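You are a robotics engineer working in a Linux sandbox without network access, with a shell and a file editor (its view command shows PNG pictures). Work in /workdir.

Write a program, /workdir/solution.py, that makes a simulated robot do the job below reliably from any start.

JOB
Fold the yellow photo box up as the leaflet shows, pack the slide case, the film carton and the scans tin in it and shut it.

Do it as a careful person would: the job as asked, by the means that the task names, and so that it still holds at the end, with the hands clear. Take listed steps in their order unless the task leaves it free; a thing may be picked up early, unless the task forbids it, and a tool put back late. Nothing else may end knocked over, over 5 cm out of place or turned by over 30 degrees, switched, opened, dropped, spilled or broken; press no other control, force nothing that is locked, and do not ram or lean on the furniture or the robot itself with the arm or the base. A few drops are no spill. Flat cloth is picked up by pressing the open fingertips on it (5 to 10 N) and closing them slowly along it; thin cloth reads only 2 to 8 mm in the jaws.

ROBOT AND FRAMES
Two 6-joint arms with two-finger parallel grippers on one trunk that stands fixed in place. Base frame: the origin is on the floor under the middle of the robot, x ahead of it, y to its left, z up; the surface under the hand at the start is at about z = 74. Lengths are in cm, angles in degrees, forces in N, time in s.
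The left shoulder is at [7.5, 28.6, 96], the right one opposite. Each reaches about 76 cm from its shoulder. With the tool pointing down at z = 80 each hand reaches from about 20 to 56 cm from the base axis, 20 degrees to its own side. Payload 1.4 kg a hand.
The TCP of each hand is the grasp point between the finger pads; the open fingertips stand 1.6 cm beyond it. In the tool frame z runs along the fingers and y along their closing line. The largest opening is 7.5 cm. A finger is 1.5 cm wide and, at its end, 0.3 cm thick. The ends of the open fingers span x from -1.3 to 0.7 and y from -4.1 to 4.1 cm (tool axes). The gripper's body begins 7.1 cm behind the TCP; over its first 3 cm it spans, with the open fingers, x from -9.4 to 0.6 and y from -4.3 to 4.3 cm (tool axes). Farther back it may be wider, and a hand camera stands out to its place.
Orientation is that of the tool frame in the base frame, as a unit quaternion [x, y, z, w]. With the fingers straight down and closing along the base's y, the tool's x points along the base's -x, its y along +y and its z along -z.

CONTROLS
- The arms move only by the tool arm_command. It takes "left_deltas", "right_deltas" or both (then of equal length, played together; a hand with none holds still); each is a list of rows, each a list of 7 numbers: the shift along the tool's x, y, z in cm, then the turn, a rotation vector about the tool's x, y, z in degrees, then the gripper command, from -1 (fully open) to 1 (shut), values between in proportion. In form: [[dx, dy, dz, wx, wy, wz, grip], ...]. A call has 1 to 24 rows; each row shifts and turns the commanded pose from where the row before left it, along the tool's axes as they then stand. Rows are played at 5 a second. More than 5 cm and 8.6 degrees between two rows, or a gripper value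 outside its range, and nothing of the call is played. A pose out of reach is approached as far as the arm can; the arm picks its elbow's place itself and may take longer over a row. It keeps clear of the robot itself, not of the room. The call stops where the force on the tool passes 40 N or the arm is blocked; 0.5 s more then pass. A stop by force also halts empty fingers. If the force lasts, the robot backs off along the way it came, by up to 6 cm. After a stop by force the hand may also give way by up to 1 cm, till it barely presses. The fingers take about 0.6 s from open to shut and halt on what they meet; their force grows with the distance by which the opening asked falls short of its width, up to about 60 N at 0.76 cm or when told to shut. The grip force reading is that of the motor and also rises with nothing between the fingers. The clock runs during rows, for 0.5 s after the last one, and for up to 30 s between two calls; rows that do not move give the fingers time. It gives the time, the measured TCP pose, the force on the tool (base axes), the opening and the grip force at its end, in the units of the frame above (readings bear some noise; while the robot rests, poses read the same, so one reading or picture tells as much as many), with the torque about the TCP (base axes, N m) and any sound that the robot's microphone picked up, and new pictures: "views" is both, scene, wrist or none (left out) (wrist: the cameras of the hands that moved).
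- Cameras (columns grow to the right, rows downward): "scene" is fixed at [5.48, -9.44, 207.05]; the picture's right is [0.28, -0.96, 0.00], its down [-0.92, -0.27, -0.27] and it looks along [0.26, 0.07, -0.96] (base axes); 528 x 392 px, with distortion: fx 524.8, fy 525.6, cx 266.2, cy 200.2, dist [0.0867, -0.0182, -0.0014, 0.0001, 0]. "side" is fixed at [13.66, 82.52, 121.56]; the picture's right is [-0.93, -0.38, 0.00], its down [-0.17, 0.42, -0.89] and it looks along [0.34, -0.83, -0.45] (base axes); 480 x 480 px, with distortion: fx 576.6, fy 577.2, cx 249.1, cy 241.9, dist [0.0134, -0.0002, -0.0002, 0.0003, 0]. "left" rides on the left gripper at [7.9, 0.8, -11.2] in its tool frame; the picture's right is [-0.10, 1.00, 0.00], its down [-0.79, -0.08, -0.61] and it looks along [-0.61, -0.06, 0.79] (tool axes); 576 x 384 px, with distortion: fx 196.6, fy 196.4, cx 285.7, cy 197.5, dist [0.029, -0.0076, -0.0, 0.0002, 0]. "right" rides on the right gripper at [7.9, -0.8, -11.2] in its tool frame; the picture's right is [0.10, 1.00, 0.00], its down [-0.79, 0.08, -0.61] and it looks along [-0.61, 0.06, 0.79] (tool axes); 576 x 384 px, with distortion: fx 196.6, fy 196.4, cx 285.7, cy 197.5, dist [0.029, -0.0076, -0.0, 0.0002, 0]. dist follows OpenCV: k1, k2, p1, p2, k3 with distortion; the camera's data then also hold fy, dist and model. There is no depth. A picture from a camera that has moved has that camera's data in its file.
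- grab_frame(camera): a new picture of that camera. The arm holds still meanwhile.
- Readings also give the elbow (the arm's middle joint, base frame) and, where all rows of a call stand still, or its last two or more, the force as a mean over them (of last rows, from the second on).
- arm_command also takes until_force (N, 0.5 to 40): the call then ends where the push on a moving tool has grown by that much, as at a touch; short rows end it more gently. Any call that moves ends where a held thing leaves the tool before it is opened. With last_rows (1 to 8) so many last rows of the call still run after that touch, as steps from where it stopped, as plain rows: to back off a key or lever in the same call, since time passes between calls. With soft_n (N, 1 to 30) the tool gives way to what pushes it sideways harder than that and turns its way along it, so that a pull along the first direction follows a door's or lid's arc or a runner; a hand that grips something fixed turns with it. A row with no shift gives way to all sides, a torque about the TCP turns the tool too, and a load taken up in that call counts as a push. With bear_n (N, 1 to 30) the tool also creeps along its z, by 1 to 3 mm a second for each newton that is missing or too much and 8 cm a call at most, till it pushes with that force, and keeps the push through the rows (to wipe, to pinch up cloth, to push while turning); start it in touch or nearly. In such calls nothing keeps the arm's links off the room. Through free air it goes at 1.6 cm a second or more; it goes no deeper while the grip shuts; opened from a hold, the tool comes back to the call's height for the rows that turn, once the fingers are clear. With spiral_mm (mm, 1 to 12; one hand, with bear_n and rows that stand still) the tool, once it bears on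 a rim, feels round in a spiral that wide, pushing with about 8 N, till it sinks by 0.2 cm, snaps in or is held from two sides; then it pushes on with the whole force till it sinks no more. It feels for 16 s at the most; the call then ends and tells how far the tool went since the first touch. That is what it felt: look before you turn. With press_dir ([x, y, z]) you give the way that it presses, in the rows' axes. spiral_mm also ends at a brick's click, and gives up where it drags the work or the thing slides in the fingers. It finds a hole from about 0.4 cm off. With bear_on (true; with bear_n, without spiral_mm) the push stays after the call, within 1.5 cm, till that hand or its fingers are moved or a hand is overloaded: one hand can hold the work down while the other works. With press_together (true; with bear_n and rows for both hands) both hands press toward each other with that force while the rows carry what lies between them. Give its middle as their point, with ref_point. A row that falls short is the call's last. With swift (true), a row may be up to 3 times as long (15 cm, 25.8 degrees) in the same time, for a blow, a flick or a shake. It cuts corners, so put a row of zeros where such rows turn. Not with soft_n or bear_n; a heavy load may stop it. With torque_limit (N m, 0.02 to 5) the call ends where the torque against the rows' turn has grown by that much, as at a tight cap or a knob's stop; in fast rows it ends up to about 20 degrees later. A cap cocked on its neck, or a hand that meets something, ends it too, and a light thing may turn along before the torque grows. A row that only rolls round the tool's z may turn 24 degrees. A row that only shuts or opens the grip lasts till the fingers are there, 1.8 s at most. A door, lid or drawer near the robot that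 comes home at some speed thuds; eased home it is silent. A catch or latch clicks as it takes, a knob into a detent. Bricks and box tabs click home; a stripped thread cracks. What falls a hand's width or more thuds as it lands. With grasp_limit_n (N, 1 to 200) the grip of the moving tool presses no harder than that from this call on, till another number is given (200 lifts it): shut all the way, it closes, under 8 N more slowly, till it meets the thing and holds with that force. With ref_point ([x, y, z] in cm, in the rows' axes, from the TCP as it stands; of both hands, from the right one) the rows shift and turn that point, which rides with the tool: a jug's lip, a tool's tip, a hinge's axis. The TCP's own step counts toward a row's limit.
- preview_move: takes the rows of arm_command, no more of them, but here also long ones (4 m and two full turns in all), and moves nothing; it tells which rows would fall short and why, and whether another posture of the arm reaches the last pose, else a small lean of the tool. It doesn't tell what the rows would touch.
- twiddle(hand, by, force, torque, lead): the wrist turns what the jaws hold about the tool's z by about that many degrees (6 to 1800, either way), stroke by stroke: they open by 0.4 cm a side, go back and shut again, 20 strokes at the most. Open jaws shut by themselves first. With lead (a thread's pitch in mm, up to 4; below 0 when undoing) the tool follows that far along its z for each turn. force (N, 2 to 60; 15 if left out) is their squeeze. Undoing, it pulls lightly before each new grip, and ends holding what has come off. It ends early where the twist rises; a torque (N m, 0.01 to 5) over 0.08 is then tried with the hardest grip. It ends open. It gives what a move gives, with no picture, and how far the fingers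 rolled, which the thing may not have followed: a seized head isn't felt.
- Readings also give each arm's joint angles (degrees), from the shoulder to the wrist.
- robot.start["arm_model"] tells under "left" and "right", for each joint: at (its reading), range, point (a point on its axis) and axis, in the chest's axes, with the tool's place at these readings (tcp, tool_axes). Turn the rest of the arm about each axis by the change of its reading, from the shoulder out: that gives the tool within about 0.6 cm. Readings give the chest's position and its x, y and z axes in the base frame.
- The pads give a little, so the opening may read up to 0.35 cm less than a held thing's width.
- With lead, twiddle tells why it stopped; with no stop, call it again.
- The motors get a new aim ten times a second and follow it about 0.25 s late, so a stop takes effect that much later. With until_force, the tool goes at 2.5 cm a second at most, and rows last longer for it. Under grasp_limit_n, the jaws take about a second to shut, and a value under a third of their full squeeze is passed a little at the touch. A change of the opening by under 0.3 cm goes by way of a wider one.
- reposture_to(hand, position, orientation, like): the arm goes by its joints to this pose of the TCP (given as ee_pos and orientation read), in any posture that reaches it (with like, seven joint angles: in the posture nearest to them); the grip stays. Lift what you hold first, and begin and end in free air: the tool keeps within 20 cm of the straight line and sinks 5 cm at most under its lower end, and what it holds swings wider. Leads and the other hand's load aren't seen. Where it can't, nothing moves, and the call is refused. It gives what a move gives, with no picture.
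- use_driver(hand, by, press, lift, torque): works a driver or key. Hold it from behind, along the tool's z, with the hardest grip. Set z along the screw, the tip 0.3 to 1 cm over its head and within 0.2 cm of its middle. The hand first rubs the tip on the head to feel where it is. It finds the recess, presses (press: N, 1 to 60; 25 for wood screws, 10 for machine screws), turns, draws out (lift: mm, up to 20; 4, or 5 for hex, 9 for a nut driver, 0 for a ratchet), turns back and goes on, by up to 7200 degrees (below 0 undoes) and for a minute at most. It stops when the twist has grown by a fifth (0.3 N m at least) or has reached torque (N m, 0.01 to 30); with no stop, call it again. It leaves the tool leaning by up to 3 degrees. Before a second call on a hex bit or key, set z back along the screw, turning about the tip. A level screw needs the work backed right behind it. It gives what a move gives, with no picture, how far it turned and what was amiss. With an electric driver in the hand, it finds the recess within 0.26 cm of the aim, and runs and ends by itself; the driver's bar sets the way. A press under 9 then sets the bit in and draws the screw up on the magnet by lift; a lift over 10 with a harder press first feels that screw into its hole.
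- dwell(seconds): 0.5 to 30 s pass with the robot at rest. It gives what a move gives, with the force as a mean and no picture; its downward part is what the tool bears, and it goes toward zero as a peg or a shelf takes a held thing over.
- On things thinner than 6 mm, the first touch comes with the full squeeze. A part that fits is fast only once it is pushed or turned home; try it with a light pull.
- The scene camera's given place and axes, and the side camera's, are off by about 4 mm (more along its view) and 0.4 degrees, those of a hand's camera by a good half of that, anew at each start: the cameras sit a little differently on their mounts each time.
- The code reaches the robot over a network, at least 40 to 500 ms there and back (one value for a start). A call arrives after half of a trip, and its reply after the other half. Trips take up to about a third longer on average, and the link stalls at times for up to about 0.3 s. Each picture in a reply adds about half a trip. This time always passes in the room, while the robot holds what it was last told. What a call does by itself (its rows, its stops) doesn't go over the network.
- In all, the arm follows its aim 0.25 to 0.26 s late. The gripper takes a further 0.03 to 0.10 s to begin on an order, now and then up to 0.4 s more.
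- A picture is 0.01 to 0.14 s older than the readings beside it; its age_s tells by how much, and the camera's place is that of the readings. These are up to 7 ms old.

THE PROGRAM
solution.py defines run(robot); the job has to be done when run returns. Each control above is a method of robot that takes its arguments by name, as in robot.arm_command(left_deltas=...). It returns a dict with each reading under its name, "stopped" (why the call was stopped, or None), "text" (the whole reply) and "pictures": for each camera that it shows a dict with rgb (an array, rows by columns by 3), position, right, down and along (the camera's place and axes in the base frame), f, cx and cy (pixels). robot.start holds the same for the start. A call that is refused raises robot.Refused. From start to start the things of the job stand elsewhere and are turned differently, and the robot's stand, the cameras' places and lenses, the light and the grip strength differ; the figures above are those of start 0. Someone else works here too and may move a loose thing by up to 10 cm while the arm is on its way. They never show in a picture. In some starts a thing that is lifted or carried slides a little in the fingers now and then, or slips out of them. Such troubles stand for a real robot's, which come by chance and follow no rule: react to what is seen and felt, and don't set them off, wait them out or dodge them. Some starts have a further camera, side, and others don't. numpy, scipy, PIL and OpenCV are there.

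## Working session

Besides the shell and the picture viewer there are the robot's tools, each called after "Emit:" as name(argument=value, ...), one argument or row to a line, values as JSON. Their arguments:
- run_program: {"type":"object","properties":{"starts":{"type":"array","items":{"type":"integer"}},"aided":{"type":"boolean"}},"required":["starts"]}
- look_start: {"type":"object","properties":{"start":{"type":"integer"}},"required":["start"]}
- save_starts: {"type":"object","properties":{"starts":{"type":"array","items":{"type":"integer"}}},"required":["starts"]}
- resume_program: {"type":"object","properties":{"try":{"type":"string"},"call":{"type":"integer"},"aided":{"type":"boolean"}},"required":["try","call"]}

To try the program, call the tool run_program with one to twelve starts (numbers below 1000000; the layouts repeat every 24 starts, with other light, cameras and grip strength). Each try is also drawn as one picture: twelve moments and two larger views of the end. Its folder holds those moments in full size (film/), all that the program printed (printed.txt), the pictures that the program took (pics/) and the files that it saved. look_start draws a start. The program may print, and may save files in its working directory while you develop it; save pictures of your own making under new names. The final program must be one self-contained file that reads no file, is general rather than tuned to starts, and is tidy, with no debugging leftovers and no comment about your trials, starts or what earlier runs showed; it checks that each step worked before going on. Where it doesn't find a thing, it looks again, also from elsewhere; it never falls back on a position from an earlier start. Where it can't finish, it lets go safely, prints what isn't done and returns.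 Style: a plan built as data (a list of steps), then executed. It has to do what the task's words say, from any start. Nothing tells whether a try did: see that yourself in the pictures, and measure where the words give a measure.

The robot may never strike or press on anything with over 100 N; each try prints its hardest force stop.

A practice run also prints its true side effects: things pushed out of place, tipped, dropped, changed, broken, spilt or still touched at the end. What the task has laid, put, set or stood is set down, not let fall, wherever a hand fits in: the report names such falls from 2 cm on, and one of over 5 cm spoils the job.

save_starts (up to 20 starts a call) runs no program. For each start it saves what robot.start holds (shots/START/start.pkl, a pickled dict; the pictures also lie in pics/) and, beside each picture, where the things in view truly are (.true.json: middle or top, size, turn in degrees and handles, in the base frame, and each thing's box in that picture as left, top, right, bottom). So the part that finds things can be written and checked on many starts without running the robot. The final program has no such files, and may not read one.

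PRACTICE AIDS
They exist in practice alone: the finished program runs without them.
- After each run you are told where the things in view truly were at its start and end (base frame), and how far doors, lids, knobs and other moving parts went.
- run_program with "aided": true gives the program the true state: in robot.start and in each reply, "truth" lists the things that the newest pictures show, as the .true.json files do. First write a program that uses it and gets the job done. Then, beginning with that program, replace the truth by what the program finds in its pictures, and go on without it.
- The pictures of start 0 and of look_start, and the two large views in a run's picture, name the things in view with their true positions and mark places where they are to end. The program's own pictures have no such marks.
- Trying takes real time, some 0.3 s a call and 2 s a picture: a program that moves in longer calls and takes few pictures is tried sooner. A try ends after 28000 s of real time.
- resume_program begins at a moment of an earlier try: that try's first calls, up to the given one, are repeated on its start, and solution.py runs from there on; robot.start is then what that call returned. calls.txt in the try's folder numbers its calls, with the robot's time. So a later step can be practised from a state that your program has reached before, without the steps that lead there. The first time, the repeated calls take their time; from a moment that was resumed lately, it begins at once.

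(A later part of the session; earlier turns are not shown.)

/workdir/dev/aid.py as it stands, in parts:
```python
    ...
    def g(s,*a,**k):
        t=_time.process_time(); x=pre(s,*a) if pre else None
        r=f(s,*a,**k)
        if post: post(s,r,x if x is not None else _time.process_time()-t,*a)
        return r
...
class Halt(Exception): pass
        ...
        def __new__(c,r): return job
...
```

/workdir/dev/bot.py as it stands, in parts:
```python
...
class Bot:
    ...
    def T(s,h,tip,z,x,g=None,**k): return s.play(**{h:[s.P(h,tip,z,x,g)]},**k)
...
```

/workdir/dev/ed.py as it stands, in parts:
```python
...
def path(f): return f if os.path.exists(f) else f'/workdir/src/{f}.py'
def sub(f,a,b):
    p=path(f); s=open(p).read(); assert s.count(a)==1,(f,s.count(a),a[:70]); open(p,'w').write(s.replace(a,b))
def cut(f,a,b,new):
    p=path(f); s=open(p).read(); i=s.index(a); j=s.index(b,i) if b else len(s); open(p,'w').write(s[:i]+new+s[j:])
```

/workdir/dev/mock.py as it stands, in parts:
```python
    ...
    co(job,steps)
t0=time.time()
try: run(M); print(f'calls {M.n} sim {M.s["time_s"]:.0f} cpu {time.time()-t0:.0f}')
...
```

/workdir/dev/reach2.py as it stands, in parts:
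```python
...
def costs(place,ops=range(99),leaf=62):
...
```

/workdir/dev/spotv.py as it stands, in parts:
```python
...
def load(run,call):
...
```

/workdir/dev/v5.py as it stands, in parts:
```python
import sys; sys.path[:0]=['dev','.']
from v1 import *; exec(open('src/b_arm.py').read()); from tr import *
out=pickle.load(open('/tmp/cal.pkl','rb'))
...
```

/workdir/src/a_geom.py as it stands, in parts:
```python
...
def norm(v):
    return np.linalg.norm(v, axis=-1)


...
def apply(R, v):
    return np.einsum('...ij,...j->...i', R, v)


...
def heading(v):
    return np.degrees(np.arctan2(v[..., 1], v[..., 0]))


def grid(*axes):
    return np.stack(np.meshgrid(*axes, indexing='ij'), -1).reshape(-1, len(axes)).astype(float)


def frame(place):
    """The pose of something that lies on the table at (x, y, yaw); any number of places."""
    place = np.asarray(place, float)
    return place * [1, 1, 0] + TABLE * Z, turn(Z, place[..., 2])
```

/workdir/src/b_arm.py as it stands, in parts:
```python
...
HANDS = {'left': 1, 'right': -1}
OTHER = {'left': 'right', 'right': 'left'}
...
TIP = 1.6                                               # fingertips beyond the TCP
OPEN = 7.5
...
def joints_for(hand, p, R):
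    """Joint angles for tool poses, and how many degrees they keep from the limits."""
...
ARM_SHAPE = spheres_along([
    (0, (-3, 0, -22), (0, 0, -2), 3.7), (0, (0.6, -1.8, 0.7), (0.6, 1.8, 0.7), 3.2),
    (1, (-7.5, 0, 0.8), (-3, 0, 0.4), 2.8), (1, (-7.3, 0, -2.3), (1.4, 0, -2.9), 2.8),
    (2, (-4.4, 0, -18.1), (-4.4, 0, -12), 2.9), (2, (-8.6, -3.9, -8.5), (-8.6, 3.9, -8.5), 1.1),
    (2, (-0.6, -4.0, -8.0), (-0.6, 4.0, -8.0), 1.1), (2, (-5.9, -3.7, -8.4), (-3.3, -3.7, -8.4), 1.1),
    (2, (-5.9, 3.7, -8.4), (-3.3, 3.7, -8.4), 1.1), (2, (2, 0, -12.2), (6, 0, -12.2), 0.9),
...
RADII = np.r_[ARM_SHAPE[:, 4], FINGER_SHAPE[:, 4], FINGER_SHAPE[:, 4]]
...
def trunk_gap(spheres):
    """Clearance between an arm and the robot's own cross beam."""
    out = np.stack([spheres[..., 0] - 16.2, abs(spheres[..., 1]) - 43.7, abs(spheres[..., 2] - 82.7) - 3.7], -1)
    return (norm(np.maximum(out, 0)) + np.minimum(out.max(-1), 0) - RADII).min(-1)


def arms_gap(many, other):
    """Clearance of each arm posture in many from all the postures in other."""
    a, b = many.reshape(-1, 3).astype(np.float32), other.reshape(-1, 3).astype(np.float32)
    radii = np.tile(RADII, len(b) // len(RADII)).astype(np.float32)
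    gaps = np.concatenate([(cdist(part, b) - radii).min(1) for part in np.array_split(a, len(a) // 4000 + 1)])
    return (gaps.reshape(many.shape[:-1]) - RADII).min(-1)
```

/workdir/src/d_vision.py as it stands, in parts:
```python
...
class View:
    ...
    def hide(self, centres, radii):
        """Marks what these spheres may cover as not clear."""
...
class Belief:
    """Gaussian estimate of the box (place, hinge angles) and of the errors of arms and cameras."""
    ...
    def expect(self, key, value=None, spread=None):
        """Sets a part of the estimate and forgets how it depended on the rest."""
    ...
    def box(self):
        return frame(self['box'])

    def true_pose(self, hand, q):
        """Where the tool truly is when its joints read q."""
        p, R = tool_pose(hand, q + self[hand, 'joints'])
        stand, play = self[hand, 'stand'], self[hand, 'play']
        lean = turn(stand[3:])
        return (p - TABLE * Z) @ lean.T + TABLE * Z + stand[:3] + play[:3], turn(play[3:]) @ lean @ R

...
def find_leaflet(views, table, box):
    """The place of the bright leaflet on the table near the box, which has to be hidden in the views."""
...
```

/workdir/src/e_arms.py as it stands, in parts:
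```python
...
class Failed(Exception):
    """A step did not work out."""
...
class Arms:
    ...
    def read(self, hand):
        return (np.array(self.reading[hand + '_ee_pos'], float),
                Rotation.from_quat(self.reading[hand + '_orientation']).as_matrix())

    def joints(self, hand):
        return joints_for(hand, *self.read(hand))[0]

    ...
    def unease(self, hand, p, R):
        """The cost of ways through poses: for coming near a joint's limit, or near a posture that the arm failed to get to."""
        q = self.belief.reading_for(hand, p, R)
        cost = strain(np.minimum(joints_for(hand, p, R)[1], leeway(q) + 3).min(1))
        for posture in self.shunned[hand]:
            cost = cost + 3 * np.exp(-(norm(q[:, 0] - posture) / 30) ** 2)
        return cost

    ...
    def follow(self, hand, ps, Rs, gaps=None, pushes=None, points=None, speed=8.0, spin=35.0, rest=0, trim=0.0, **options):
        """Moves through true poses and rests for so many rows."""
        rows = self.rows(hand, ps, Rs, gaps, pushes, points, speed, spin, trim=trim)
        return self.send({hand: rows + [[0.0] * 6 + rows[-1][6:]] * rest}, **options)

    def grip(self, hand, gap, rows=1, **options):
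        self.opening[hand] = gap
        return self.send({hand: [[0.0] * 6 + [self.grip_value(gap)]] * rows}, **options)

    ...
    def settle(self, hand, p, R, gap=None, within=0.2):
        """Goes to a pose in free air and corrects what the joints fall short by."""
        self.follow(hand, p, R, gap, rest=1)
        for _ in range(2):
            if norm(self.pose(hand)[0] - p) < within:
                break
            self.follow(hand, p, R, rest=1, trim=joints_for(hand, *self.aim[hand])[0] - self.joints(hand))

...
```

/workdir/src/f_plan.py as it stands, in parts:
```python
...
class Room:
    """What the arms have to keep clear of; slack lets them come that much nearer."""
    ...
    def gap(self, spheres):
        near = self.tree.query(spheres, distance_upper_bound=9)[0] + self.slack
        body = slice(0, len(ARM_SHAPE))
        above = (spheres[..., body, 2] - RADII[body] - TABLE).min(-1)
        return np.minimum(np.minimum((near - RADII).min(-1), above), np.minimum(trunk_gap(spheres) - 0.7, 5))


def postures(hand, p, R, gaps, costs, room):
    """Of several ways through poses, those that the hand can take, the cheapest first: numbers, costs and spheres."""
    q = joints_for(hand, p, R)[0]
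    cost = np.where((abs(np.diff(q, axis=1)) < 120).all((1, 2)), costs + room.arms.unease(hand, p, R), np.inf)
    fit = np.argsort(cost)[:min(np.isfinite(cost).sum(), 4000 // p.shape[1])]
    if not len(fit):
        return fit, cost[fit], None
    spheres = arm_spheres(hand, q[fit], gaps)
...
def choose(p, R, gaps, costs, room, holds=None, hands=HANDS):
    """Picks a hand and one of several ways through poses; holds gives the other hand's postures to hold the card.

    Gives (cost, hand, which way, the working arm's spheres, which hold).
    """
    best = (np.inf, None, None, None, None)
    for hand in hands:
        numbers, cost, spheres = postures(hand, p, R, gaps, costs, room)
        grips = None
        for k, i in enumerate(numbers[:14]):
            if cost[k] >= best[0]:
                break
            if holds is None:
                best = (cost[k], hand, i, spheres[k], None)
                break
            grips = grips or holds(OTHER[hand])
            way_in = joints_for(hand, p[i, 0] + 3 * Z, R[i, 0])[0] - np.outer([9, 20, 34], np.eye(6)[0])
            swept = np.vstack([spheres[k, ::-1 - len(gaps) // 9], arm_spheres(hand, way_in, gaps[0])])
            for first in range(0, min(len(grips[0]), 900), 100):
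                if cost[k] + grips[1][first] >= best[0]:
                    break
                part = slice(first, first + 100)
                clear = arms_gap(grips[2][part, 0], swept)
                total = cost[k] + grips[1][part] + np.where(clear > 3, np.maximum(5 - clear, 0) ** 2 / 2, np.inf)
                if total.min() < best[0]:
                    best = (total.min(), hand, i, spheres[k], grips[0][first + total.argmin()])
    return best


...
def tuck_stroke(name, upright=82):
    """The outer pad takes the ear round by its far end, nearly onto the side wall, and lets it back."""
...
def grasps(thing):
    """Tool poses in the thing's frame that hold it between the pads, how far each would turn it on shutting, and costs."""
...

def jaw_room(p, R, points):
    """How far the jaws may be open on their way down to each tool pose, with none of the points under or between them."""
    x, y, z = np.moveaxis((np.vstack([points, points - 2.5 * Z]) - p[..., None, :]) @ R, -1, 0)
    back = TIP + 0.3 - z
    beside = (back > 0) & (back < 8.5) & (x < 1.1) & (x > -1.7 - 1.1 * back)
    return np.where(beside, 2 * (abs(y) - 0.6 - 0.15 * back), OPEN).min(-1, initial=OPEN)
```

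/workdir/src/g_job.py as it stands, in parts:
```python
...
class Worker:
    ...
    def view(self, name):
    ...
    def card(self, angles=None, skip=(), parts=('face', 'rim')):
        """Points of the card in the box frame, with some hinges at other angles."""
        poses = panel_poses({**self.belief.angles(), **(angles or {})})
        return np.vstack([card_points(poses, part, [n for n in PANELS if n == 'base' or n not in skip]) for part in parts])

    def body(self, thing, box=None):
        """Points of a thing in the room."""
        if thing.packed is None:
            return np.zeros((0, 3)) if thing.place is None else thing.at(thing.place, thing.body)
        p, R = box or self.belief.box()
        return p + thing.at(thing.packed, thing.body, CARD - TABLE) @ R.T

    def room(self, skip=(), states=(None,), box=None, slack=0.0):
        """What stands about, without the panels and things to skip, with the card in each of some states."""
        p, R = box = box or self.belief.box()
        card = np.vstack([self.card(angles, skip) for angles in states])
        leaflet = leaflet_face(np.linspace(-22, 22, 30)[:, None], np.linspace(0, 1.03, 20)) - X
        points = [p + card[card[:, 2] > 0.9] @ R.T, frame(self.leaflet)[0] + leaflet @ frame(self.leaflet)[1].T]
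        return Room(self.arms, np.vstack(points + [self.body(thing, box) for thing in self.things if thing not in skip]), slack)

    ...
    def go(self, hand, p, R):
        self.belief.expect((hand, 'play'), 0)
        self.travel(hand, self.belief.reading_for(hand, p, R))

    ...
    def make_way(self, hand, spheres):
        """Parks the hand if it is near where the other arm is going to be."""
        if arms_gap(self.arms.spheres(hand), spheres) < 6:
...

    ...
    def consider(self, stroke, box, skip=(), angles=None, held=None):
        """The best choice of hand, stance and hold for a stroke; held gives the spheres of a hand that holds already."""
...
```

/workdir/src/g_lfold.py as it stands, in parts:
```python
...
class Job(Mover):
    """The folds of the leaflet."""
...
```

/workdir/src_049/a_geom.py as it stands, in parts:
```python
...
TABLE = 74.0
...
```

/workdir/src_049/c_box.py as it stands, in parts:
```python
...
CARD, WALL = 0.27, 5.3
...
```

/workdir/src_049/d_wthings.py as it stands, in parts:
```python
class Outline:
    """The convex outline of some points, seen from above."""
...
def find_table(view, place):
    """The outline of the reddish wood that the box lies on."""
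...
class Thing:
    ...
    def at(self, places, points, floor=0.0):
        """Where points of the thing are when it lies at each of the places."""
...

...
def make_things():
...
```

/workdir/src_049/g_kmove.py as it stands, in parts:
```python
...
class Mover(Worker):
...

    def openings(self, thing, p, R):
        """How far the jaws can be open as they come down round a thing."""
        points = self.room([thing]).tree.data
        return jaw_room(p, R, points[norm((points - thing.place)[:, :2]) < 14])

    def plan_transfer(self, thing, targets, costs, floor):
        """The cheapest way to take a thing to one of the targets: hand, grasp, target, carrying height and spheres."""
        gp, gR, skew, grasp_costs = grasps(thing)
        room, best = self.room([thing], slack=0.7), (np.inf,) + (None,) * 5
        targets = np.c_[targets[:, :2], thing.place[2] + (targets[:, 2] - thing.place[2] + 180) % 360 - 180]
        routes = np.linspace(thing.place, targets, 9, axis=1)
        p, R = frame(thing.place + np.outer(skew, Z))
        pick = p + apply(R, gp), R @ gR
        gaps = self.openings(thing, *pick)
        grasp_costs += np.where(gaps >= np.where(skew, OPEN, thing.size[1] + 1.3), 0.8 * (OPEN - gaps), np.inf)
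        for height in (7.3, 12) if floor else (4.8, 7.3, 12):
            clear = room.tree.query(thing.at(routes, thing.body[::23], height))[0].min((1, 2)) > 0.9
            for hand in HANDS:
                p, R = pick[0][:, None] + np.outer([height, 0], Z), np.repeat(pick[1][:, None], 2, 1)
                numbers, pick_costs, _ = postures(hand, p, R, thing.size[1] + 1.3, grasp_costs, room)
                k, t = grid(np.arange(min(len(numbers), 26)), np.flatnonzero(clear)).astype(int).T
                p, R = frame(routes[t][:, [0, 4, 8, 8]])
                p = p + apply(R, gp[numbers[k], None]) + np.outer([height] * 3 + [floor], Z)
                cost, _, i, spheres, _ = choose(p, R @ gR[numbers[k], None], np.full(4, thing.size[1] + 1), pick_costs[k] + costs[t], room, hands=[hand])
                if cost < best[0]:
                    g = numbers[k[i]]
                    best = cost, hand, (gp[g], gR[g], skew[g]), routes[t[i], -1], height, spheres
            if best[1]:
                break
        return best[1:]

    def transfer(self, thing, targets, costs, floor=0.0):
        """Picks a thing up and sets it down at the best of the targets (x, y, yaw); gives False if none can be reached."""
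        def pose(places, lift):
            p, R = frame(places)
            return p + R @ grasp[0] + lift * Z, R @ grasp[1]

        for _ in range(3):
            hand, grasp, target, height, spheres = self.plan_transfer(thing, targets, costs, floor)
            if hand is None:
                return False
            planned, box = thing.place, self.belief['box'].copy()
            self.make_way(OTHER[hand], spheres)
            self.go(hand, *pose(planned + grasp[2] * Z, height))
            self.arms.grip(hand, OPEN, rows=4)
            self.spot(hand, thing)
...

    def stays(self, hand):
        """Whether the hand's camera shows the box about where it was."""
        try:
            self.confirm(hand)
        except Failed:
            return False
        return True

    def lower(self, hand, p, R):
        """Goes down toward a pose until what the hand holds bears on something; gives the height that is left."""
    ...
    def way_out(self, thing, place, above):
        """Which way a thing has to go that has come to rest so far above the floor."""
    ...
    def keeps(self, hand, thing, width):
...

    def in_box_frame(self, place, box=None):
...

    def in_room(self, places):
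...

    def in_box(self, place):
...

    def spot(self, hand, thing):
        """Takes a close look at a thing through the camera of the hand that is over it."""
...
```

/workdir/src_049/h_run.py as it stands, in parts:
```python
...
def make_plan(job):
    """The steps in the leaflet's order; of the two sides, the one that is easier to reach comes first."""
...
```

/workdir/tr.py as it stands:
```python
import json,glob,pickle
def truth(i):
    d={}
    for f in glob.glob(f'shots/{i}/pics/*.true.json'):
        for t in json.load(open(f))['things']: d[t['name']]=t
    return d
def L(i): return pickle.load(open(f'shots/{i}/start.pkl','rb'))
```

View /tmp/m.png

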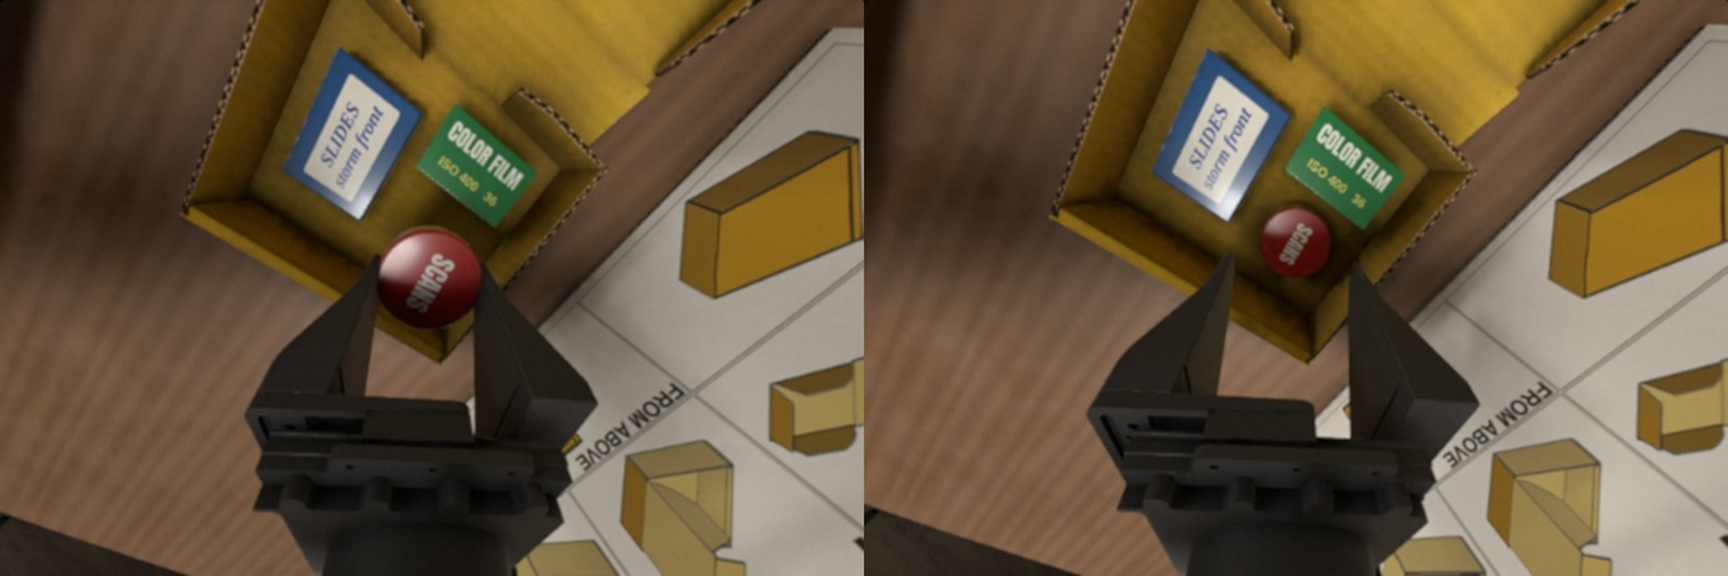

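```bash
cd /workdir && cat > dev/setd.py <<'EOF'
import sys,glob,pickle,re
exec(''.join(open(f).read() for f in sorted(glob.glob('src/[a-h]_*.py'))))
np.set_printoptions(suppress=True,precision=1,linewidth=200)
for run in sys.argv[1:]:
    rec=pickle.load(open(f'runs/{run}/rec.pkl','rb')); out=[]
    for f in sorted(glob.glob(f'runs/{run}/state_*pack*.pkl')):
        st=pickle.load(open(f,'rb')); name=st['left'][0][9:]
        nxt=[g for g in sorted(glob.glob(f'runs/{run}/state_*.pkl'),key=lambda g:int(g.split('state_')[1].split('_')[0])) if int(g.split('state_')[1].split('_')[0])>st['n']]
        if not nxt: continue
        s2=pickle.load(open(nxt[0],'rb'))
        job=Job.__new__(Job); job.__dict__.update(s2['job']); B=job.belief=Belief.__new__(Belief); B.__dict__.update(s2['belief']); job.arms=None
        job.things=make_things()
        for t in job.things: t.place,t.packed=s2['things'][t.name]
        th=[t for t in job.things if t.name==name][0]
        # release call = 2 before the last grab
        calls=[c for c in rec if 'right_ee_pos' in c[1]]
        t2=s2['t']; k=max(i for i,c in enumerate(rec) if c[0][0]=='arm_command' and c[1]['time_s']<=t2+1e-6)-1
        (nm,kw),r=rec[k]; h='right' if 'right_deltas' in kw else 'left'
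        p,R=B.true_pose(h,joints_for(h,np.array(r[h+'_ee_pos']),Rotation.from_quat(r[h+'_orientation']).as_matrix())[0])
        bp,bR=B.box(); tip=(p+R@(TIP*Z)-bp)@bR; Rb=bR.T@R
        gp=grasps(th); low=min((R@[.7,0,TIP])[2],(R@[-1.3,0,TIP])[2]); p=p*[1,1,0]+(TABLE+CARD+max(th.size[2]-2.1,.5)-low)*Z
        pts=job.room([th]).tree.data; pts=pts[norm((pts-p)[:,:2])<14]
        out.append(f"{name[:2]} {h[0]} tip{tip} x{heading(-Rb[:,0]):.0f} tilt{np.degrees(np.arcsin(Rb[2,0])):.0f} room {jaw_room(p,R,pts)-th.size[1]:.1f}")
    print(run[-2:],' | '.join(out))
EOF
python3 dev/setd.py $(ls runs | grep -E '^049_'); cat /tmp/mock.txt
```

```text
30 sl r tip[-3.5  0.2  0.5] x91 tilt-8 room 2.0 | fi r tip[3.2 3.5 1.7] x0 tilt-16 room 2.2 | sc r tip[ 3.5 -1.8  4.5] x-61 tilt16 room -8.0
31 sl r tip[-3.7  0.2  0.6] x90 tilt-8 room 2.0 | fi r tip[3.6 3.4 2.1] x0 tilt-16 room 2.1 | sc r tip[ 3.5 -2.8  0.7] x90 tilt-8 room -6.7
34 sl r tip[-3.6  0.2  0.6] x91 tilt-8 room 2.0 | fi r tip[3.4 3.4 1.9] x0 tilt-16 room 2.5 | sc r tip[ 3.7 -2.5  0.9] x90 tilt-16 room 2.3
35 sl r tip[-3.8 -0.   0.7] x91 tilt-9 room 1.8 | fi r tip[3.4 3.6 1.8] x-0 tilt-16 room 1.9 | sc r tip[ 3.6 -2.4  0.9] x90 tilt-9 room -6.9
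38 sl r tip[-3.7  0.1  0.4] x90 tilt-8 room 2.0 | fi r tip[3.5 3.3 2. ] x0 tilt-16 room 2.7 | sc r tip[ 3.5 -2.5  0.3] x90 tilt-8 room -6.8
40 sl r tip[-3.7 -0.   0.7] x90 tilt-8 room 2.0 | fi r tip[3.7 3.4 2. ] x0 tilt-32 room 2.6 | sc r tip[ 3.5 -2.6  0.7] x90 tilt-8 room -6.7
41 sl r tip[-3.5  0.2  0.6] x91 tilt-8 room 2.0 | fi r tip[3.3 3.4 1.9] x0 tilt-16 room 2.1 | sc r tip[ 3.6 -2.3  0.6] x91 tilt-9 room -7.1
42 sl r tip[-3.8 -0.   0.5] x90 tilt-8 room 1.8 | fi r tip[3.4 3.4 2. ] x0 tilt-16 room 2.4 | sc r tip[ 3.6 -2.6  0.8] x90 tilt-8 room -7.0
43 sl r tip[-3.4  0.2  0.6] x91 tilt-8 room 2.0 | fi r tip[3.1 2.9 1.8] x0 tilt-15 room 3.2 | sc r tip[ 3.6 -2.5  1.2] x90 tilt-24 room 2.0
44 sl r tip[-3.7  0.1  0.6] x91 tilt-8 room 2.0 | fi r tip[3.5 3.3 1.7] x-0 tilt-16 room 2.4 | sc r tip[ 3.5 -2.6  0.6] x90 tilt-8 room -6.6
47 sl r tip[-3.6  0.2  0.9] x90 tilt-17 room 2.0 | fi r tip[3.3 3.4 2. ] x-0 tilt-16 room 2.7 | sc r tip[ 3.5 -2.7  0.7] x89 tilt-8 room -6.8
57 
```

```bash
cd /workdir && cat > /tmp/e2.py <<'EOF'
import sys; sys.path.insert(0,'dev')
from ed import sub,cut
f='src/g_kmove.py'
cut(f,'''    def openings(self''','''    def stays(self''','''    def plan_transfer(self, thing, targets, costs, floor):
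        """The cheapest way to take a thing to one of the targets: hand, grasp, target, carrying height and spheres."""
        gp, gR, skew, grasp_costs = grasps(thing)
        room, best, width = self.room([thing], slack=0.7), (np.inf,) + (None,) * 5, thing.size[1]
        targets = np.c_[targets[:, :2], thing.place[2] + (targets[:, 2] - thing.place[2] + 180) % 360 - 180]
        routes = np.linspace(thing.place, targets, 9, axis=1)
        p, R = frame(thing.place + np.outer(skew, Z))
        pick = p + apply(R, gp), R @ gR
        gaps = room.opening(*pick)
        grasp_costs += np.where(gaps >= np.where(skew, OPEN, width + 1.3), 0.8 * (OPEN - gaps), np.inf)
        for height in (7.3, 12) if floor else (4.8, 7.3, 12):
            clear = np.flatnonzero(room.tree.query(thing.at(routes, thing.body[::23], height))[0].min((1, 2)) > 0.9)
            for hand in HANDS:
                p, R = pick[0][:, None] + np.outer([height, 0], Z), np.repeat(pick[1][:, None], 2, 1)
                numbers, pick_costs = (part[:26] for part in postures(hand, p, R, width + 1.3, grasp_costs, room)[:2])
                if not len(numbers) * len(clear):
                    continue
                p, R = frame(routes[clear][:, None, [0, 4, 8, 8]])
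                p, R = p + apply(R, gp[numbers, None]) + np.outer([height] * 3 + [floor], Z), R @ gR[numbers, None]
                tight = np.array([[room.opening(ends + lift * Z, axes) < width + 0.6 for ends, axes in zip(p[:, :, 3], R[:, :, 3])]
                                  for lift in (0, 0.8)])
                total = costs[clear, None] + pick_costs + np.where(tight[1], np.inf, 2 * tight[0])
                cost, _, i, spheres, _ = choose(p.reshape(-1, 4, 3), R.reshape(-1, 4, 3, 3), np.full(4, width + 1), total.ravel(), room, hands=[hand])
                if cost < best[0]:
                    g = numbers[i % len(numbers)]
                    best = cost, hand, (gp[g], gR[g], skew[g]), routes[clear[i // len(numbers)], -1], height, spheres
            if best[1]:
                break
        return best[1:]

    def transfer(self, thing, targets, costs, floor=0.0):
        """Picks a thing up and sets it down at the best of the targets (x, y, yaw); gives False if none can be reached.

        If it cannot be set down there after all, it is put back.
        """
        def pose(places, lift):
            p, R = frame(places)
            return p + R @ grasp[0] + lift * Z, R @ grasp[1]

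        def land(place, floor):
            self.arms.settle(hand, *pose(place, min(height - 0.7, 5.5)))
            for _ in range(3):
                self.keeps(hand, thing, width)
                above = self.lower(hand, *pose(place, floor))
                if above < 1.3:
                    return place
                self.arms.follow(hand, *pose(place, floor + above + 1))
                place = place + 0.7 * self.way_out(thing, place, above)
                self.arms.settle(hand, *pose(place, floor + above + 1))
            self.arms.follow(hand, *pose(place, height))

        for _ in range(3):
            hand, grasp, target, height, spheres = self.plan_transfer(thing, targets, costs, floor)
            if hand is None:
                return False
            planned, box = thing.place, self.belief['box'].copy()
            self.make_way(OTHER[hand], spheres)
            self.go(hand, *pose(planned + grasp[2] * Z, height))
            self.arms.grip(hand, OPEN, rows=4)
            self.spot(hand, thing)
            start, lying = thing.place + grasp[2] * Z, CARD * self.in_box(thing.place)
            gap = self.room([thing]).opening(*pose(start, lying))
            if norm((thing.place - planned) / [3, 3, 20]) < 1 and gap > thing.size[1] + 0.8:
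                break
        else:
            raise Failed(f'the {thing.name} cannot be taken')
        self.arms.settle(hand, *pose(start, max(thing.size[2] + 0.3, 5.5 * (gap < OPEN))), gap)
        self.arms.follow(hand, *pose(start, lying), speed=4, rest=1)
        self.arms.grip(hand, 0.0, rows=6, grasp_limit_n=22)
        width = self.arms.gap(hand)
        if not -0.35 < width - thing.size[1] < 0.08:
            self.arms.grip(hand, gap, rows=4)
            self.arms.follow(hand, *pose(start, height))
            raise Failed(f'the {thing.name} is not alone in the jaws')
        route, place = np.linspace(start, target, 7), None
        self.arms.follow(hand, *pose(route, height), speed=10, spin=30, rest=1)
        self.keeps(hand, thing, width)
        if not floor:
            place = land(target, floor)
        elif self.stays(hand):
            place = land(self.in_room(self.in_box_frame(target, box)), floor)
        if place is None:
            self.shun(hand, *pose(target, height))
            self.arms.follow(hand, *pose(route[::-1], height), speed=10, spin=30)
            place = land(start, lying)
        if place is None:
            place = start
            self.lower(hand, *pose(place, lying))
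        self.arms.grip(hand, min(width + 1.1, OPEN), rows=4)
        self.arms.follow(hand, *pose(place, height), rest=1)
        thing.place = place
        self.spot(hand, thing)
        return True

''')
sub(f,'''            self.shun(hand, *pose(target, height))
''','''            self.arms.shunned[hand].append(self.arms.joints(hand))
''')
f='src/f_plan.py'
s=open(f).read()
open(f,'w').write(s[:s.index('def jaw_room')])
sub(f,'''np.minimum(trunk_gap(spheres) - 0.7, 5))
''','''np.minimum(trunk_gap(spheres) - 0.7, 5))

    def opening(self, p, R):
        """How far the jaws may be open on their way down to each of some poses at one spot, with nothing under or between them."""
        points = self.tree.data[norm((self.tree.data - p.reshape(-1, 3).mean(0))[:, :2]) < 14]
        x, y, z = np.moveaxis((np.vstack([points, points - 2.5 * Z]) - p[..., None, :]) @ R, -1, 0)
        back = TIP + 0.3 - z
        beside = (back > 0) & (back < 8.5) & (x < 1.1) & (x > -1.7 - 1.1 * back)
        return np.where(beside, 2 * (abs(y) - 0.6 - 0.15 * back), OPEN).min(-1, initial=OPEN)
''')
f='src/e_arms.py'
sub(f,'''            cost = cost + 3 * np.exp(-(norm(q[:, 0] - posture) / 30) ** 2)''','''            cost = cost + 3 * np.exp(-(norm(q - posture).min(1) / 30) ** 2)''')
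sub(f,'''or near a posture that the arm failed to get to."""''','''or near a posture that went wrong before."""''')
EOF
python3 /tmp/e2.py; tail -5 src/f_plan.py; cat /tmp/mock.txt; cat dev/mockall.sh
```

```text
    lowest = np.minimum(R @ [0.7, 0, TIP], R @ [-1.3, 0, TIP])[:, 2]
    p = np.c_[(R @ [0.3, 0, -1.0])[:, :2], max(thing.size[2] - 2.1, 0.5) - lowest]
    return p, R, skew, (tilt / 28) ** 2 + 2.0 * (skew != 0)


#!/bin/bash
mkdir -p /tmp/mock; echo ${@:-$(seq 0 23)} | tr ' ' '\n' | OMP_NUM_THREADS=1 OPENBLAS_NUM_THREADS=1 xargs -P2 -I{} sh -c 'timeout 280 python3 dev/mock.py {} > /tmp/mock/{}.txt 2>&1'
for i in ${@:-$(seq 0 23)}; do cat /tmp/mock/$i.txt | tr '\n' ' ' | sed 's/The box is folded, packed and shut./OK/; s/Not done.*lid//; s/ 0s / /g; s/fold the //g; s/turn the //g;s/ 7.3//g' | sed "s,The box.*,,; s,place ,,g; s,<\([a-z ]*\)>,<\1,g; s, right,R,g; s, left,L,g; s, 4.8,,g; s, [1-3]s , ,g; s,  *, ,g" | cut -c1-${W:-700}; echo; done
```

```bash
cd /workdir && cat /tmp/mock.txt; W=420 timeout 570 dev/mockall.sh 0 1 2 3 4 5 6 7 8 9 10 11 22
```

```text
#0 [34 6 -9] <left side up [40 4 -5] 53s Aslr[34 -30] c <right front ear in [34 0 -10] 54s Ascr[46 -32] c Pslr PfiN Afir[36 -26] Pfir Pscr OK calls 425 sim 862 cpu 144 

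#1 [43 8 -19] <right back ear in [38 0 -5] 42s c <left wing up [38 14 -20] c <back wall up [38 6 0] c Pslr Pfir Pscr OK calls 397 sim 818 cpu 76 

#2 [40 16 10] <right front ear in [36 4 0] 25s Aslr[60 -16] Afil[54 18] Ascl[56 28] c Pslr Pfil Psclh OK calls 424 sim 866 cpu 45 

#3 [40 -0 -16] <left side up [44 4 15] 10s Ascr[36 -32] c <right front ear in [37 2 -5] 13s c <left wing up [50 2 20] c <back wall up [37 6 0] c Pslr PfiN Afir[40 -22] Pfir Pscr OK calls 427 sim 868 cpu 46 

#4 [46 7 -10] <right side up [43 4 -10] Ascr[48 -36] DRAG box [-3 -3 0] c <left side up [50 8 25] 5s c <right front ear in [44 -2 -15] 9s Aslr[58 -42] c <left wing up [54 -6 15] c <back wall up [44 4 -10] c Pslr PfiN AfiN DRAG film [-8 -3 0] Afir[42 -26] Pfir Pscr OK calls 466 sim 958 cpu 37 

#5 [41 11 -24] <left front ear in [37 -16 -25] 85s Aslr[48 -42] Afir[50 -30] Ascr[28 -44] c <back wall up [37 6 0] c Pslr Pfir Pscr OK calls 435 sim 887 cpu 110 

#6 [30 -4 17] <right side up [34 0 15] Aslr[48 -38] DRAG box [4 4 -0] c[34 0 17] <left side up [38 20 5] 49s c <left front ear in [36 4 0] 36s c Pslr Pfir Pscr OK calls 399 sim 809 cpu 117 

#7 [45 19 -4] <right side up [43 18 -5] Aslr[36 -26] Afil[40 -16] DRAG box [-2 -1 -0] c[43 18 -4] <left side up [38 4 0] 26s Afir[48 -28] Ascr[26 -30] c <right front ear in [37 2 0] 36s c Pslr Pfir Pscr OK calls 437 sim 891 cpu 94 

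#8 [47 21 12] <left side up [49 10 25] 5s Afir[38 -26] Ascr[48 -30] c <right front ear in [43 -4 -15] 13s Afir[38 -34] c <left wing up [52 0 15] c <back wall up [43 4 -10] c PslN AslN DRAG slide [-8 -3 0] Aslr[40 -20] Pslr Pfir Pscr OK calls 465 sim 953 cpu 47 

#9 [43 6 -11] <right back ear in [37 0 0] 140s Aslr[30 -32] c <roll the inner wall over the ears [36 6 -5] c Pslr Pfir Pscr OK calls 403 sim 825 cpu 166 

#10 [27 9 25] <left side up [37 2 5] 29s Aslr[36 -32] Afir[48 -30] Ascr[26 -30] c <right front ear in [32 10 -5] 12s c <back wall up [37 6 0] c Pslr Pfir Pscr OK calls 434 sim 875 cpu 68 

#11 [48 17 -1] <right side up [44 16 0] DRAG box [-3 -1 0] c[44 16 -1] <left side up [44 6 15] 14s c <right front ear in [37 2 -5] 17s c <left wing up [38 14 -20] c <back wall up [37 6 0] c PslN AslN DRAG slide [-8 -3 0] AslN DRAG slide [-4 8 0] Asll[40 -16] Pslr Pfir Pscr OK calls 442 sim 909 cpu 60 

#22 [26 21 33] <left side up [40 -2 10] 26s Asll[56 10] Ascr[56 -16] c <roll the inner wall over the ears [34 0 -5] c Psll PfiN Afir[46 -20] Pfir Pscr <shut the lid [32 6 0] c OK calls 435 sim 884 cpu 56 
```

```bash
cd /workdir
W=420 timeout 570 dev/mockall.sh 12 13 14 15 16 17 18 19 20 21 23
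```

```text
(no output)
```

```bash
cd /workdir; ps aux | grep mock | grep -v grep | wc -l; for i in 12 13 14 15 16 17 18 19 20 21 23; do echo -n "$(stat -c %y /tmp/mock/$i.txt | cut -c12-19) "; cat /tmp/mock/$i.txt | tr '\n' ' ' | sed 's/The box is folded, packed and shut./OK/; s/fold the //g; s/turn the //g; s/place //g' | cut -c1-420; echo; done
```

```text
0
10:29:10 #12 [41 12 -12] <left front ear in> [36 4 0] 26s Aslr[34 -28] c Pslr Pfir Pscr OK calls 394 sim 804 cpu 60 

10:31:55 #13 [36 14 22] <right side up> [31 -12 5] 3s Aslr[50 -36] Afir[38 -38] Ascr[54 -26] c RECOVER ['there is no for the box where the arms can do that'] RECOVER ['there is no for the box where the arms can do that'] RECOVER ['there is no for the box where the arms can do that'] Stopped: there is no for the box where the arms can do that. Not done: left back ear in; right back ear in; left front ear in; right front ear in

10:33:48 #14 [35 21 19] <left back ear in> [37 0 0] 237s Aslr[36 -32] Afir[48 -30] Ascr[26 -28] c <roll the inner wall over the ears> [36 4 -5] 1s c Pslr Pfir Pscr OK calls 419 sim 850 cpu 278 

10:33:07 #15 [48 2 12] <right side up> [42 4 0] 22s Afir[40 -36] c <right front ear in> [43 -4 -15] 14s Aslr[48 -44] Ascr[50 -34] c <left wing up> [52 0 15] 1s c <back wall up> [43 4 -10] 2s c Pslr Pfir Pscr OK calls 450 sim 920 cpu 71 

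10:33:55 #16 [39 22 17] <right front ear in> [32 10 -5] 19s Ascr[36 -26] c <back wall up> [37 6 0] 2s c Pslr Pfir Pscr OK calls 408 sim 825 cpu 48 

10:35:25 #17 [33 4 -7] <left side up> [37 6 0] 24s Aslr[40 -36] c <right front ear in> [36 4 0] 39s c Pslr Pfir Pscr OK calls 400 sim 806 cpu 96 

10:38:35 #18 [40 18 36] <left back ear in> [36 0 0] 247s Aslr[44 -32] Afir[34 -26] c <roll the inner wall over the ears> [36 6 -5] 1s c Pslr Pfir 

10:36:28 #19 [32 26 -20] <left side up> [37 4 0] 30s Aslr[36 -28] Afir[24 -28] c Pslr Pfir Pscr OK calls 395 sim 806 cpu 62 

10:37:27 #20 [28 12 0] <left side up> [37 4 0] 25s Afir[42 -28] c Pslr Pfir Pscr OK calls 387 sim 789 cpu 58 

10:38:41 #21 [36 9 19] <left back ear in> [36 4 0] 43s c Pslr Pfir Pscl OK calls 377 sim 763 cpu 73 

05:16:21 #23 [32 -1 14] <left side up> [37 8 0] 7s c Pslr Pfir Pscr OK calls 371 sim 756 cpu 18 
```

```bash
cd /workdir && cat > dev/costmap.py <<'EOF'
import sys,glob,time,pickle
sys.path.insert(0,'.')
from tr import *
src=sys.argv[1]
exec(''.join(open(f).read() for f in sorted(glob.glob(src+'/[a-h]_*.py'))))
np.set_printoptions(suppress=True,precision=1,linewidth=200)
class M: start=L(13)
job=Job(M); job.leaflet=np.array([90.,0,0]); job.things=[]
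job.table=Outline(grid([10,90],[-60,60],0))
job.belief.expect('box',[37,4,0],[.1]*3)
plan=make_plan(job); st={}
places=[(37,4,0),(36,0,0),(38,6,0),(36,4,-5),(39,4,-5),(35,6,5),(40,0,0),(34,2,0)]
print(' '*36,*places)
for s in plan:
    if len(sys.argv)<3 or any(w in s.words for w in sys.argv[2:]):
        t=time.time(); print(f'{s.words:36}',*[f"{job.consider(s.stroke,frame(np.array(p,float)),(),st)[0]:10.1f}" for p in places],f'{(time.time()-t)/len(places):.1f}s',flush=True)
    st={**st,**s.leaves}
EOF
(OMP_NUM_THREADS=1 python3 dev/costmap.py src_049 > /tmp/c0.txt 2>&1 &); OMP_NUM_THREADS=1 python3 dev/costmap.py src > /tmp/c1.txt 2>&1; sleep 5; cat /tmp/c0.txt /tmp/c1.txt
```

```text
                                     (37, 4, 0) (36, 0, 0) (38, 6, 0) (36, 4, -5) (39, 4, -5) (35, 6, 5) (40, 0, 0) (34, 2, 0)
fold the right side up                      0.3        0.7        0.3        0.3        1.5        0.1        2.2        0.2 0.0s
fold the left side up                       1.7        3.5        1.6        3.2        1.5        inf        2.7        inf 0.0s
lift the edge of the inner wall             0.7        0.3        0.7        0.7        0.8        0.7        0.6        0.4 0.0s
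turn the left back ear in                   1.0        1.1        0.8        0.8        0.8        1.6        1.0        1.4 2.1s
turn the right back ear in                  1.2        1.2        1.2        1.4        1.4        1.2        1.2        1.2 1.9s
turn the left front ear in                  1.1        1.1        1.3        4.2        2.2        1.1        1.1        1.6 3.6s
turn the right front ear in                 1.8        1.7        2.0        2.0        2.0        1.8        1.6        1.8 0.6s
fold the front wall up                      0.7        0.9        0.7        0.7        0.6        0.9        0.8        0.9 1.0s
set the left side upright                   1.9        1.9        1.8        1.7        1.7        1.9        1.9        2.1 6.6s
set the right side upright                  2.2        2.0        2.2        2.1        2.6        1.7        2.7        1.6 2.0s
roll the inner wall over the ears           1.0        inf        1.4        0.5        0.3        3.0        inf        inf 0.0s
fold the left wing up                       1.5        0.7        2.9        3.4        inf        inf        3.9        inf 0.0s
fold the right wing up                      0.0        0.0        0.0        0.0        0.0        0.1        0.0        0.0 0.1s
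fold the flap up                            0.7        0.7        0.7        0.7        0.7        0.8        0.7        0.7 0.0s
fold the back wall up                       2.0        inf        2.2        2.9        2.3        1.2        inf        2.0 0.0s
shut the lid                                0.9        2.1        0.6        0.4        0.4        1.5        2.4        1.9 0.0s
                                     (37, 4, 0) (36, 0, 0) (38, 6, 0) (36, 4, -5) (39, 4, -5) (35, 6, 5) (40, 0, 0) (34, 2, 0)
fold the right side up                      0.3        0.7        0.3        0.3        1.5        0.1        2.7        0.2 0.0s
fold the left side up                       1.7        3.5        1.6        3.2        1.5        inf        2.7        inf 0.0s
lift the edge of the inner wall             0.7        0.3        0.7        0.7        0.8        0.7        0.6        0.4 0.0s
turn the left back ear in                   1.0        1.1        0.8        0.8        0.8        1.6        1.0        1.4 1.9s
turn the right back ear in                  1.2        1.2        1.2        1.4        1.4        1.2        1.2        1.2 2.0s
turn the left front ear in                  1.1        1.1        1.3        4.2        2.2        1.1        1.1        1.6 4.4s
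turn the right front ear in                 1.8        1.7        2.0        2.0        2.0        1.8        1.6        1.8 0.7s
fold the front wall up                      0.7        0.9        0.7        0.7        0.6        0.9        0.8        0.9 1.0s
set the left side upright                   1.9        1.9        1.8        1.7        1.7        1.9        1.9        2.1 7.1s
set the right side upright                  2.3        2.2        2.7        2.1        2.6        2.2        2.8        2.2 3.2s
roll the inner wall over the ears           1.0        inf        1.4        0.5        0.3        3.0        inf        inf 0.0s
fold the left wing up                       1.5        0.7        2.9        3.4        inf        inf        3.9        inf 0.0s
fold the right wing up                      0.0        0.0        0.0        0.0        0.0        0.1        0.0        0.0 0.1s
fold the flap up                            0.7        0.7        0.7        0.7        0.7        0.8        0.7        0.7 0.0s
fold the back wall up                       2.0        inf        2.2        2.9        2.3        1.2        inf        2.0 0.1s
shut the lid                                0.9        2.1        0.6        0.4        0.4        1.5        2.4        1.9 0.0s
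```

```bash
cd /workdir && cat > /tmp/e3.py <<'EOF'
import sys; sys.path.insert(0,'dev')
from ed import sub,cut
f='src/b_arm.py'
cut(f,'''def arms_gap(''','''    return (gaps.reshape''','''def arms_gap(many, other, which=slice(None)):
    """Clearance of each arm posture in many from all the postures in other, going by all spheres or some of them."""
    many, other, radii = many[..., which, :], other[..., which, :], RADII[which]
    a, b = many.reshape(-1, 3), other.reshape(-1, 3)
    theirs = np.tile(radii, len(b) // len(radii))
    gaps = np.concatenate([(cdist(part, b) - theirs).min(1) for part in np.array_split(a, len(a) // 500 + 1)])
''')
sub(f,'''many.shape[:-1]) - RADII).min(-1)''','''many.shape[:-1]) - radii).min(-1)''')
f='src/f_plan.py'
cut(f,'''            for first in range(0, min(len(grips[0]), 900), 100):''','''    return best

''','''            hopeful = np.flatnonzero(cost[k] + grips[1][:900] < best[0])
            for which in (slice(0, None, 9), slice(2, None, 4), slice(None)):
                if len(hopeful):
                    clear = arms_gap(grips[2][hopeful, 0], swept, which)
                    total = cost[k] + grips[1][hopeful] + np.where(clear > 3, np.maximum(5 - clear, 0) ** 2 / 2, np.inf)
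                    order = np.argsort(total)[:min((total < best[0]).sum(), 900 if which.start == 0 else 120)]
                    hopeful, total = hopeful[order], total[order]
            if len(hopeful):
                best = (total[0], hand, i, spheres[k], grips[0][hopeful[0]])
''')
EOF
python3 /tmp/e3.py; python3 -c "
exec(open('src/a_geom.py').read()+open('src/b_arm.py').read()); print(len(RADII),len(ARM_SHAPE))"; OMP_NUM_THREADS=1 python3 dev/costmap.py src ear upright 'front wall'
```

```text
105 45
                                     (37, 4, 0) (36, 0, 0) (38, 6, 0) (36, 4, -5) (39, 4, -5) (35, 6, 5) (40, 0, 0) (34, 2, 0)
turn the left back ear in                   1.0        1.1        0.8        0.8        0.8        1.6        1.0        1.4 0.6s
turn the right back ear in                  1.2        1.2        1.2        1.4        1.4        1.2        1.2        1.2 0.3s
turn the left front ear in                  1.1        1.1        1.3        4.2        2.2        1.1        1.1        1.6 0.4s
turn the right front ear in                 1.8        1.7        2.0        2.0        2.0        1.8        1.6        1.8 0.2s
fold the front wall up                      0.7        0.9        0.7        0.7        0.6        0.9        0.8        0.9 0.2s
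set the left side upright                   1.9        1.9        1.8        1.7        1.7        1.9        1.9        2.1 0.7s
set the right side upright                  2.3        2.2        2.7        2.1        2.6        2.2        2.8        2.2 0.6s
roll the inner wall over the ears           1.0        inf        1.4        0.5        0.3        3.0        inf        inf 0.0s
```

```bash
cd /workdir && sed 's/^t0=time.time()/wrap(Mover,"serves",post=lambda s,r,t,k,pl,*a:None if r else say("no",f1(pl),list(k.touched)[:1],"%.1f"%s.consider(k,frame(pl),s.things,*a[:1])[0],"\\n"))\nt0=time.time()/' dev/mock.py > dev/mock2.py; (OMP_NUM_THREADS=1 timeout 100 python3 dev/mock2.py 14 > /tmp/m14.txt 2>&1 &) ; OMP_NUM_THREADS=1 timeout 100 python3 dev/mock2.py 13 > /tmp/m13.txt 2>&1; head -24 /tmp/m13.txt | cut -c1-200; wc -l /tmp/m1[34].txt; head -20 /tmp/m14.txt | cut -c1-200; tail -3 /tmp/m14.txt | cut -c1-300
```

```text
#13 [36 14 22] no [36 14 22] ['right side'] inf 
 no [31 -12 5] ['left back ear'] inf 
 no [31 -12 15] ['left back ear'] inf 
 no [31 -16 5] ['left back ear'] inf 
 no [32 -20 10] ['left back ear'] inf 
 no [31 -16 15] ['left back ear'] inf 
 no [30 -10 0] ['left back ear'] inf 
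 no [30 -6 0] ['left back ear'] inf 
 no [30 -10 10] ['left back ear'] inf 
 <fold the right side up> place [31 -12 5] 2s Aslr[50 -36] Afir[38 -38] Ascr[54 -26] c no [31 -12 5] ['left back ear'] inf 
 no [32 -2 15] ['left back ear'] inf 
 no [32 -6 15] ['left back ear'] inf 
 no [32 -10 10] ['left back ear'] inf 
 no [32 14 15] ['left back ear'] inf 
 no [34 -8 20] ['left back ear'] inf 
 no [34 -12 15] ['left back ear'] inf 
 no [32 -14 10] ['left back ear'] inf 
 no [37 -12 20] ['left back ear'] inf 
 no [36 -10 25] ['left back ear'] inf 
 no [32 2 15] ['left back ear'] inf 
 no [34 6 25] ['left back ear'] inf 
 no [34 -16 15] ['left back ear'] inf 
 no [34 -14 25] ['left back ear'] inf 
 no [32 10 15] ['left back ear'] inf 
  675 /tmp/m13.txt
   51 /tmp/m14.txt
  726 total
#14 [35 21 19] no [35 21 19] ['left back ear'] inf 
 no [36 10 -15] ['left front ear'] inf 
 no [36 6 -5] ['left front ear'] inf 
 no [32 0 -10] ['left front ear'] inf 
 no [34 8 -20] ['left front ear'] inf 
 no [37 4 0] ['right front ear'] inf 
 no [34 12 -20] ['left front ear'] inf 
 no [32 4 -10] ['left front ear'] inf 
 no [34 -4 -20] ['left front ear'] inf 
 no [36 2 -5] ['left front ear'] inf 
 no [37 8 0] ['left front ear'] inf 
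 no [34 8 -10] ['left front ear'] inf 
 no [36 14 -15] ['left front ear'] inf 
 no [36 10 -5] ['left front ear'] inf 
 no [34 16 -20] ['left front ear'] inf 
 no [34 8 0] ['left front ear'] inf 
 no [37 12 -10] ['left front ear'] inf 
 no [38 6 -5] ['left front ear'] inf 
 no [40 2 0] ['right front ear'] inf 
 no [37 4 -10] ['left front ear'] inf 
 no [32 4 -15] ['front wall'] inf 
 <roll the inner wall over the ears> place [36 4 -5] 1s c Pslr Pfir Pscr The box is folded, packed and shut.
calls 419 sim 850 cpu 63
```

```bash
cd /workdir && cat > /tmp/dbg.py <<'EOF'
import sys,glob,time,pickle
sys.path.insert(0,'.')
from tr import *
src=sys.argv[1]; i=int(sys.argv[2])
exec(''.join(open(f).read() for f in sorted(glob.glob(src+'/[a-h]_*.py'))))
np.set_printoptions(suppress=True,precision=1,linewidth=200)
class M:
    start=L(i)
    def grab_frame(camera): return M.start
s=Job(M); TR=truth(i)
views=[s.view(n) for n in ('left','right','scene')]
b=TR['yellow photo box']; s.belief.expect('box',[*b['centre'][:2],b['yaw']],[.1]*3)
s.table=find_table(views[2],s.belief['box']); p,R=s.belief.box(); card=p+s.card(parts=['face'])[::3]@R.T
for v in views: v.hide(card,np.full(len(card),3.0))
s.leaflet=find_leaflet(views,s.table,p); print('leaflet',s.leaflet,[(k,v['centre'],v.get('yaw')) for k,v in TR.items() if 'leaf' in k]); s.things=[]
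st={'left side':85,'right side':85,'inner wall':20}
for leaf in (s.leaflet,np.array([90.,0,0])):
  s.leaflet=leaf
  print([round(s.consider(tuck_stroke(e),frame(np.array([37,4,0.])),(),st)[0],1) for e in ('left back ear','right back ear','left front ear','right front ear')])
EOF
for i in 13 14 18; do python3 /tmp/dbg.py src_049 $i & python3 /tmp/dbg.py src $i; wait; done; grep -h "^\* box" runs/046_start13/log.txt runs/049_start38/log.txt runs/049_start42/log.txt
```

```text
leaflet [49.3  7.  16. ] [('leaflet', [62.3, 10.9, 87.3], -84.0)]
[np.float64(1.0), inf, np.float64(1.1), np.float64(1.8)]
[np.float64(1.0), np.float64(1.2), np.float64(1.1), np.float64(1.8)]
leaflet [52.   7.3 16. ] [('leaflet', [62.3, 10.9, 87.3], -84.0)]
[np.float64(1.0), inf, np.float64(1.1), np.float64(1.8)]
[np.float64(1.0), np.float64(1.2), np.float64(1.1), np.float64(1.8)]
leaflet [59.7 15.3 -1.8] []
[np.float64(1.0), np.float64(1.2), np.float64(1.1), np.float64(1.8)]
[np.float64(1.0), np.float64(1.2), np.float64(1.1), np.float64(1.8)]
leaflet [60.3 15.  -0.9] []
[np.float64(1.0), np.float64(1.2), np.float64(1.1), np.float64(1.8)]
[np.float64(1.0), np.float64(1.2), np.float64(1.1), np.float64(1.8)]
leaflet [66.3 17.3 -9.8] []
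[np.float64(1.0), np.float64(1.2), np.float64(1.1), np.float64(1.8)]
[np.float64(1.0), np.float64(1.2), np.float64(1.1), np.float64(1.8)]
leaflet [ 67.3  18.  -11.6] []
[np.float64(1.0), np.float64(1.2), np.float64(1.1), np.float64(1.8)]
[np.float64(1.0), np.float64(1.2), np.float64(1.1), np.float64(1.8)]
* box [36.4 13.9 22.5] leaflet [53.3 10.0 6.2] edge [21, 18, 16] 3s
* box [35.6 20.8 19.0] leaflet [60.0 15.0 -2.7] edge [18, 18, 18] 5s
* box [40.8 17.9 35.7] leaflet [66.3 17.0 -7.1] edge [23, 23, 23] 6s
```

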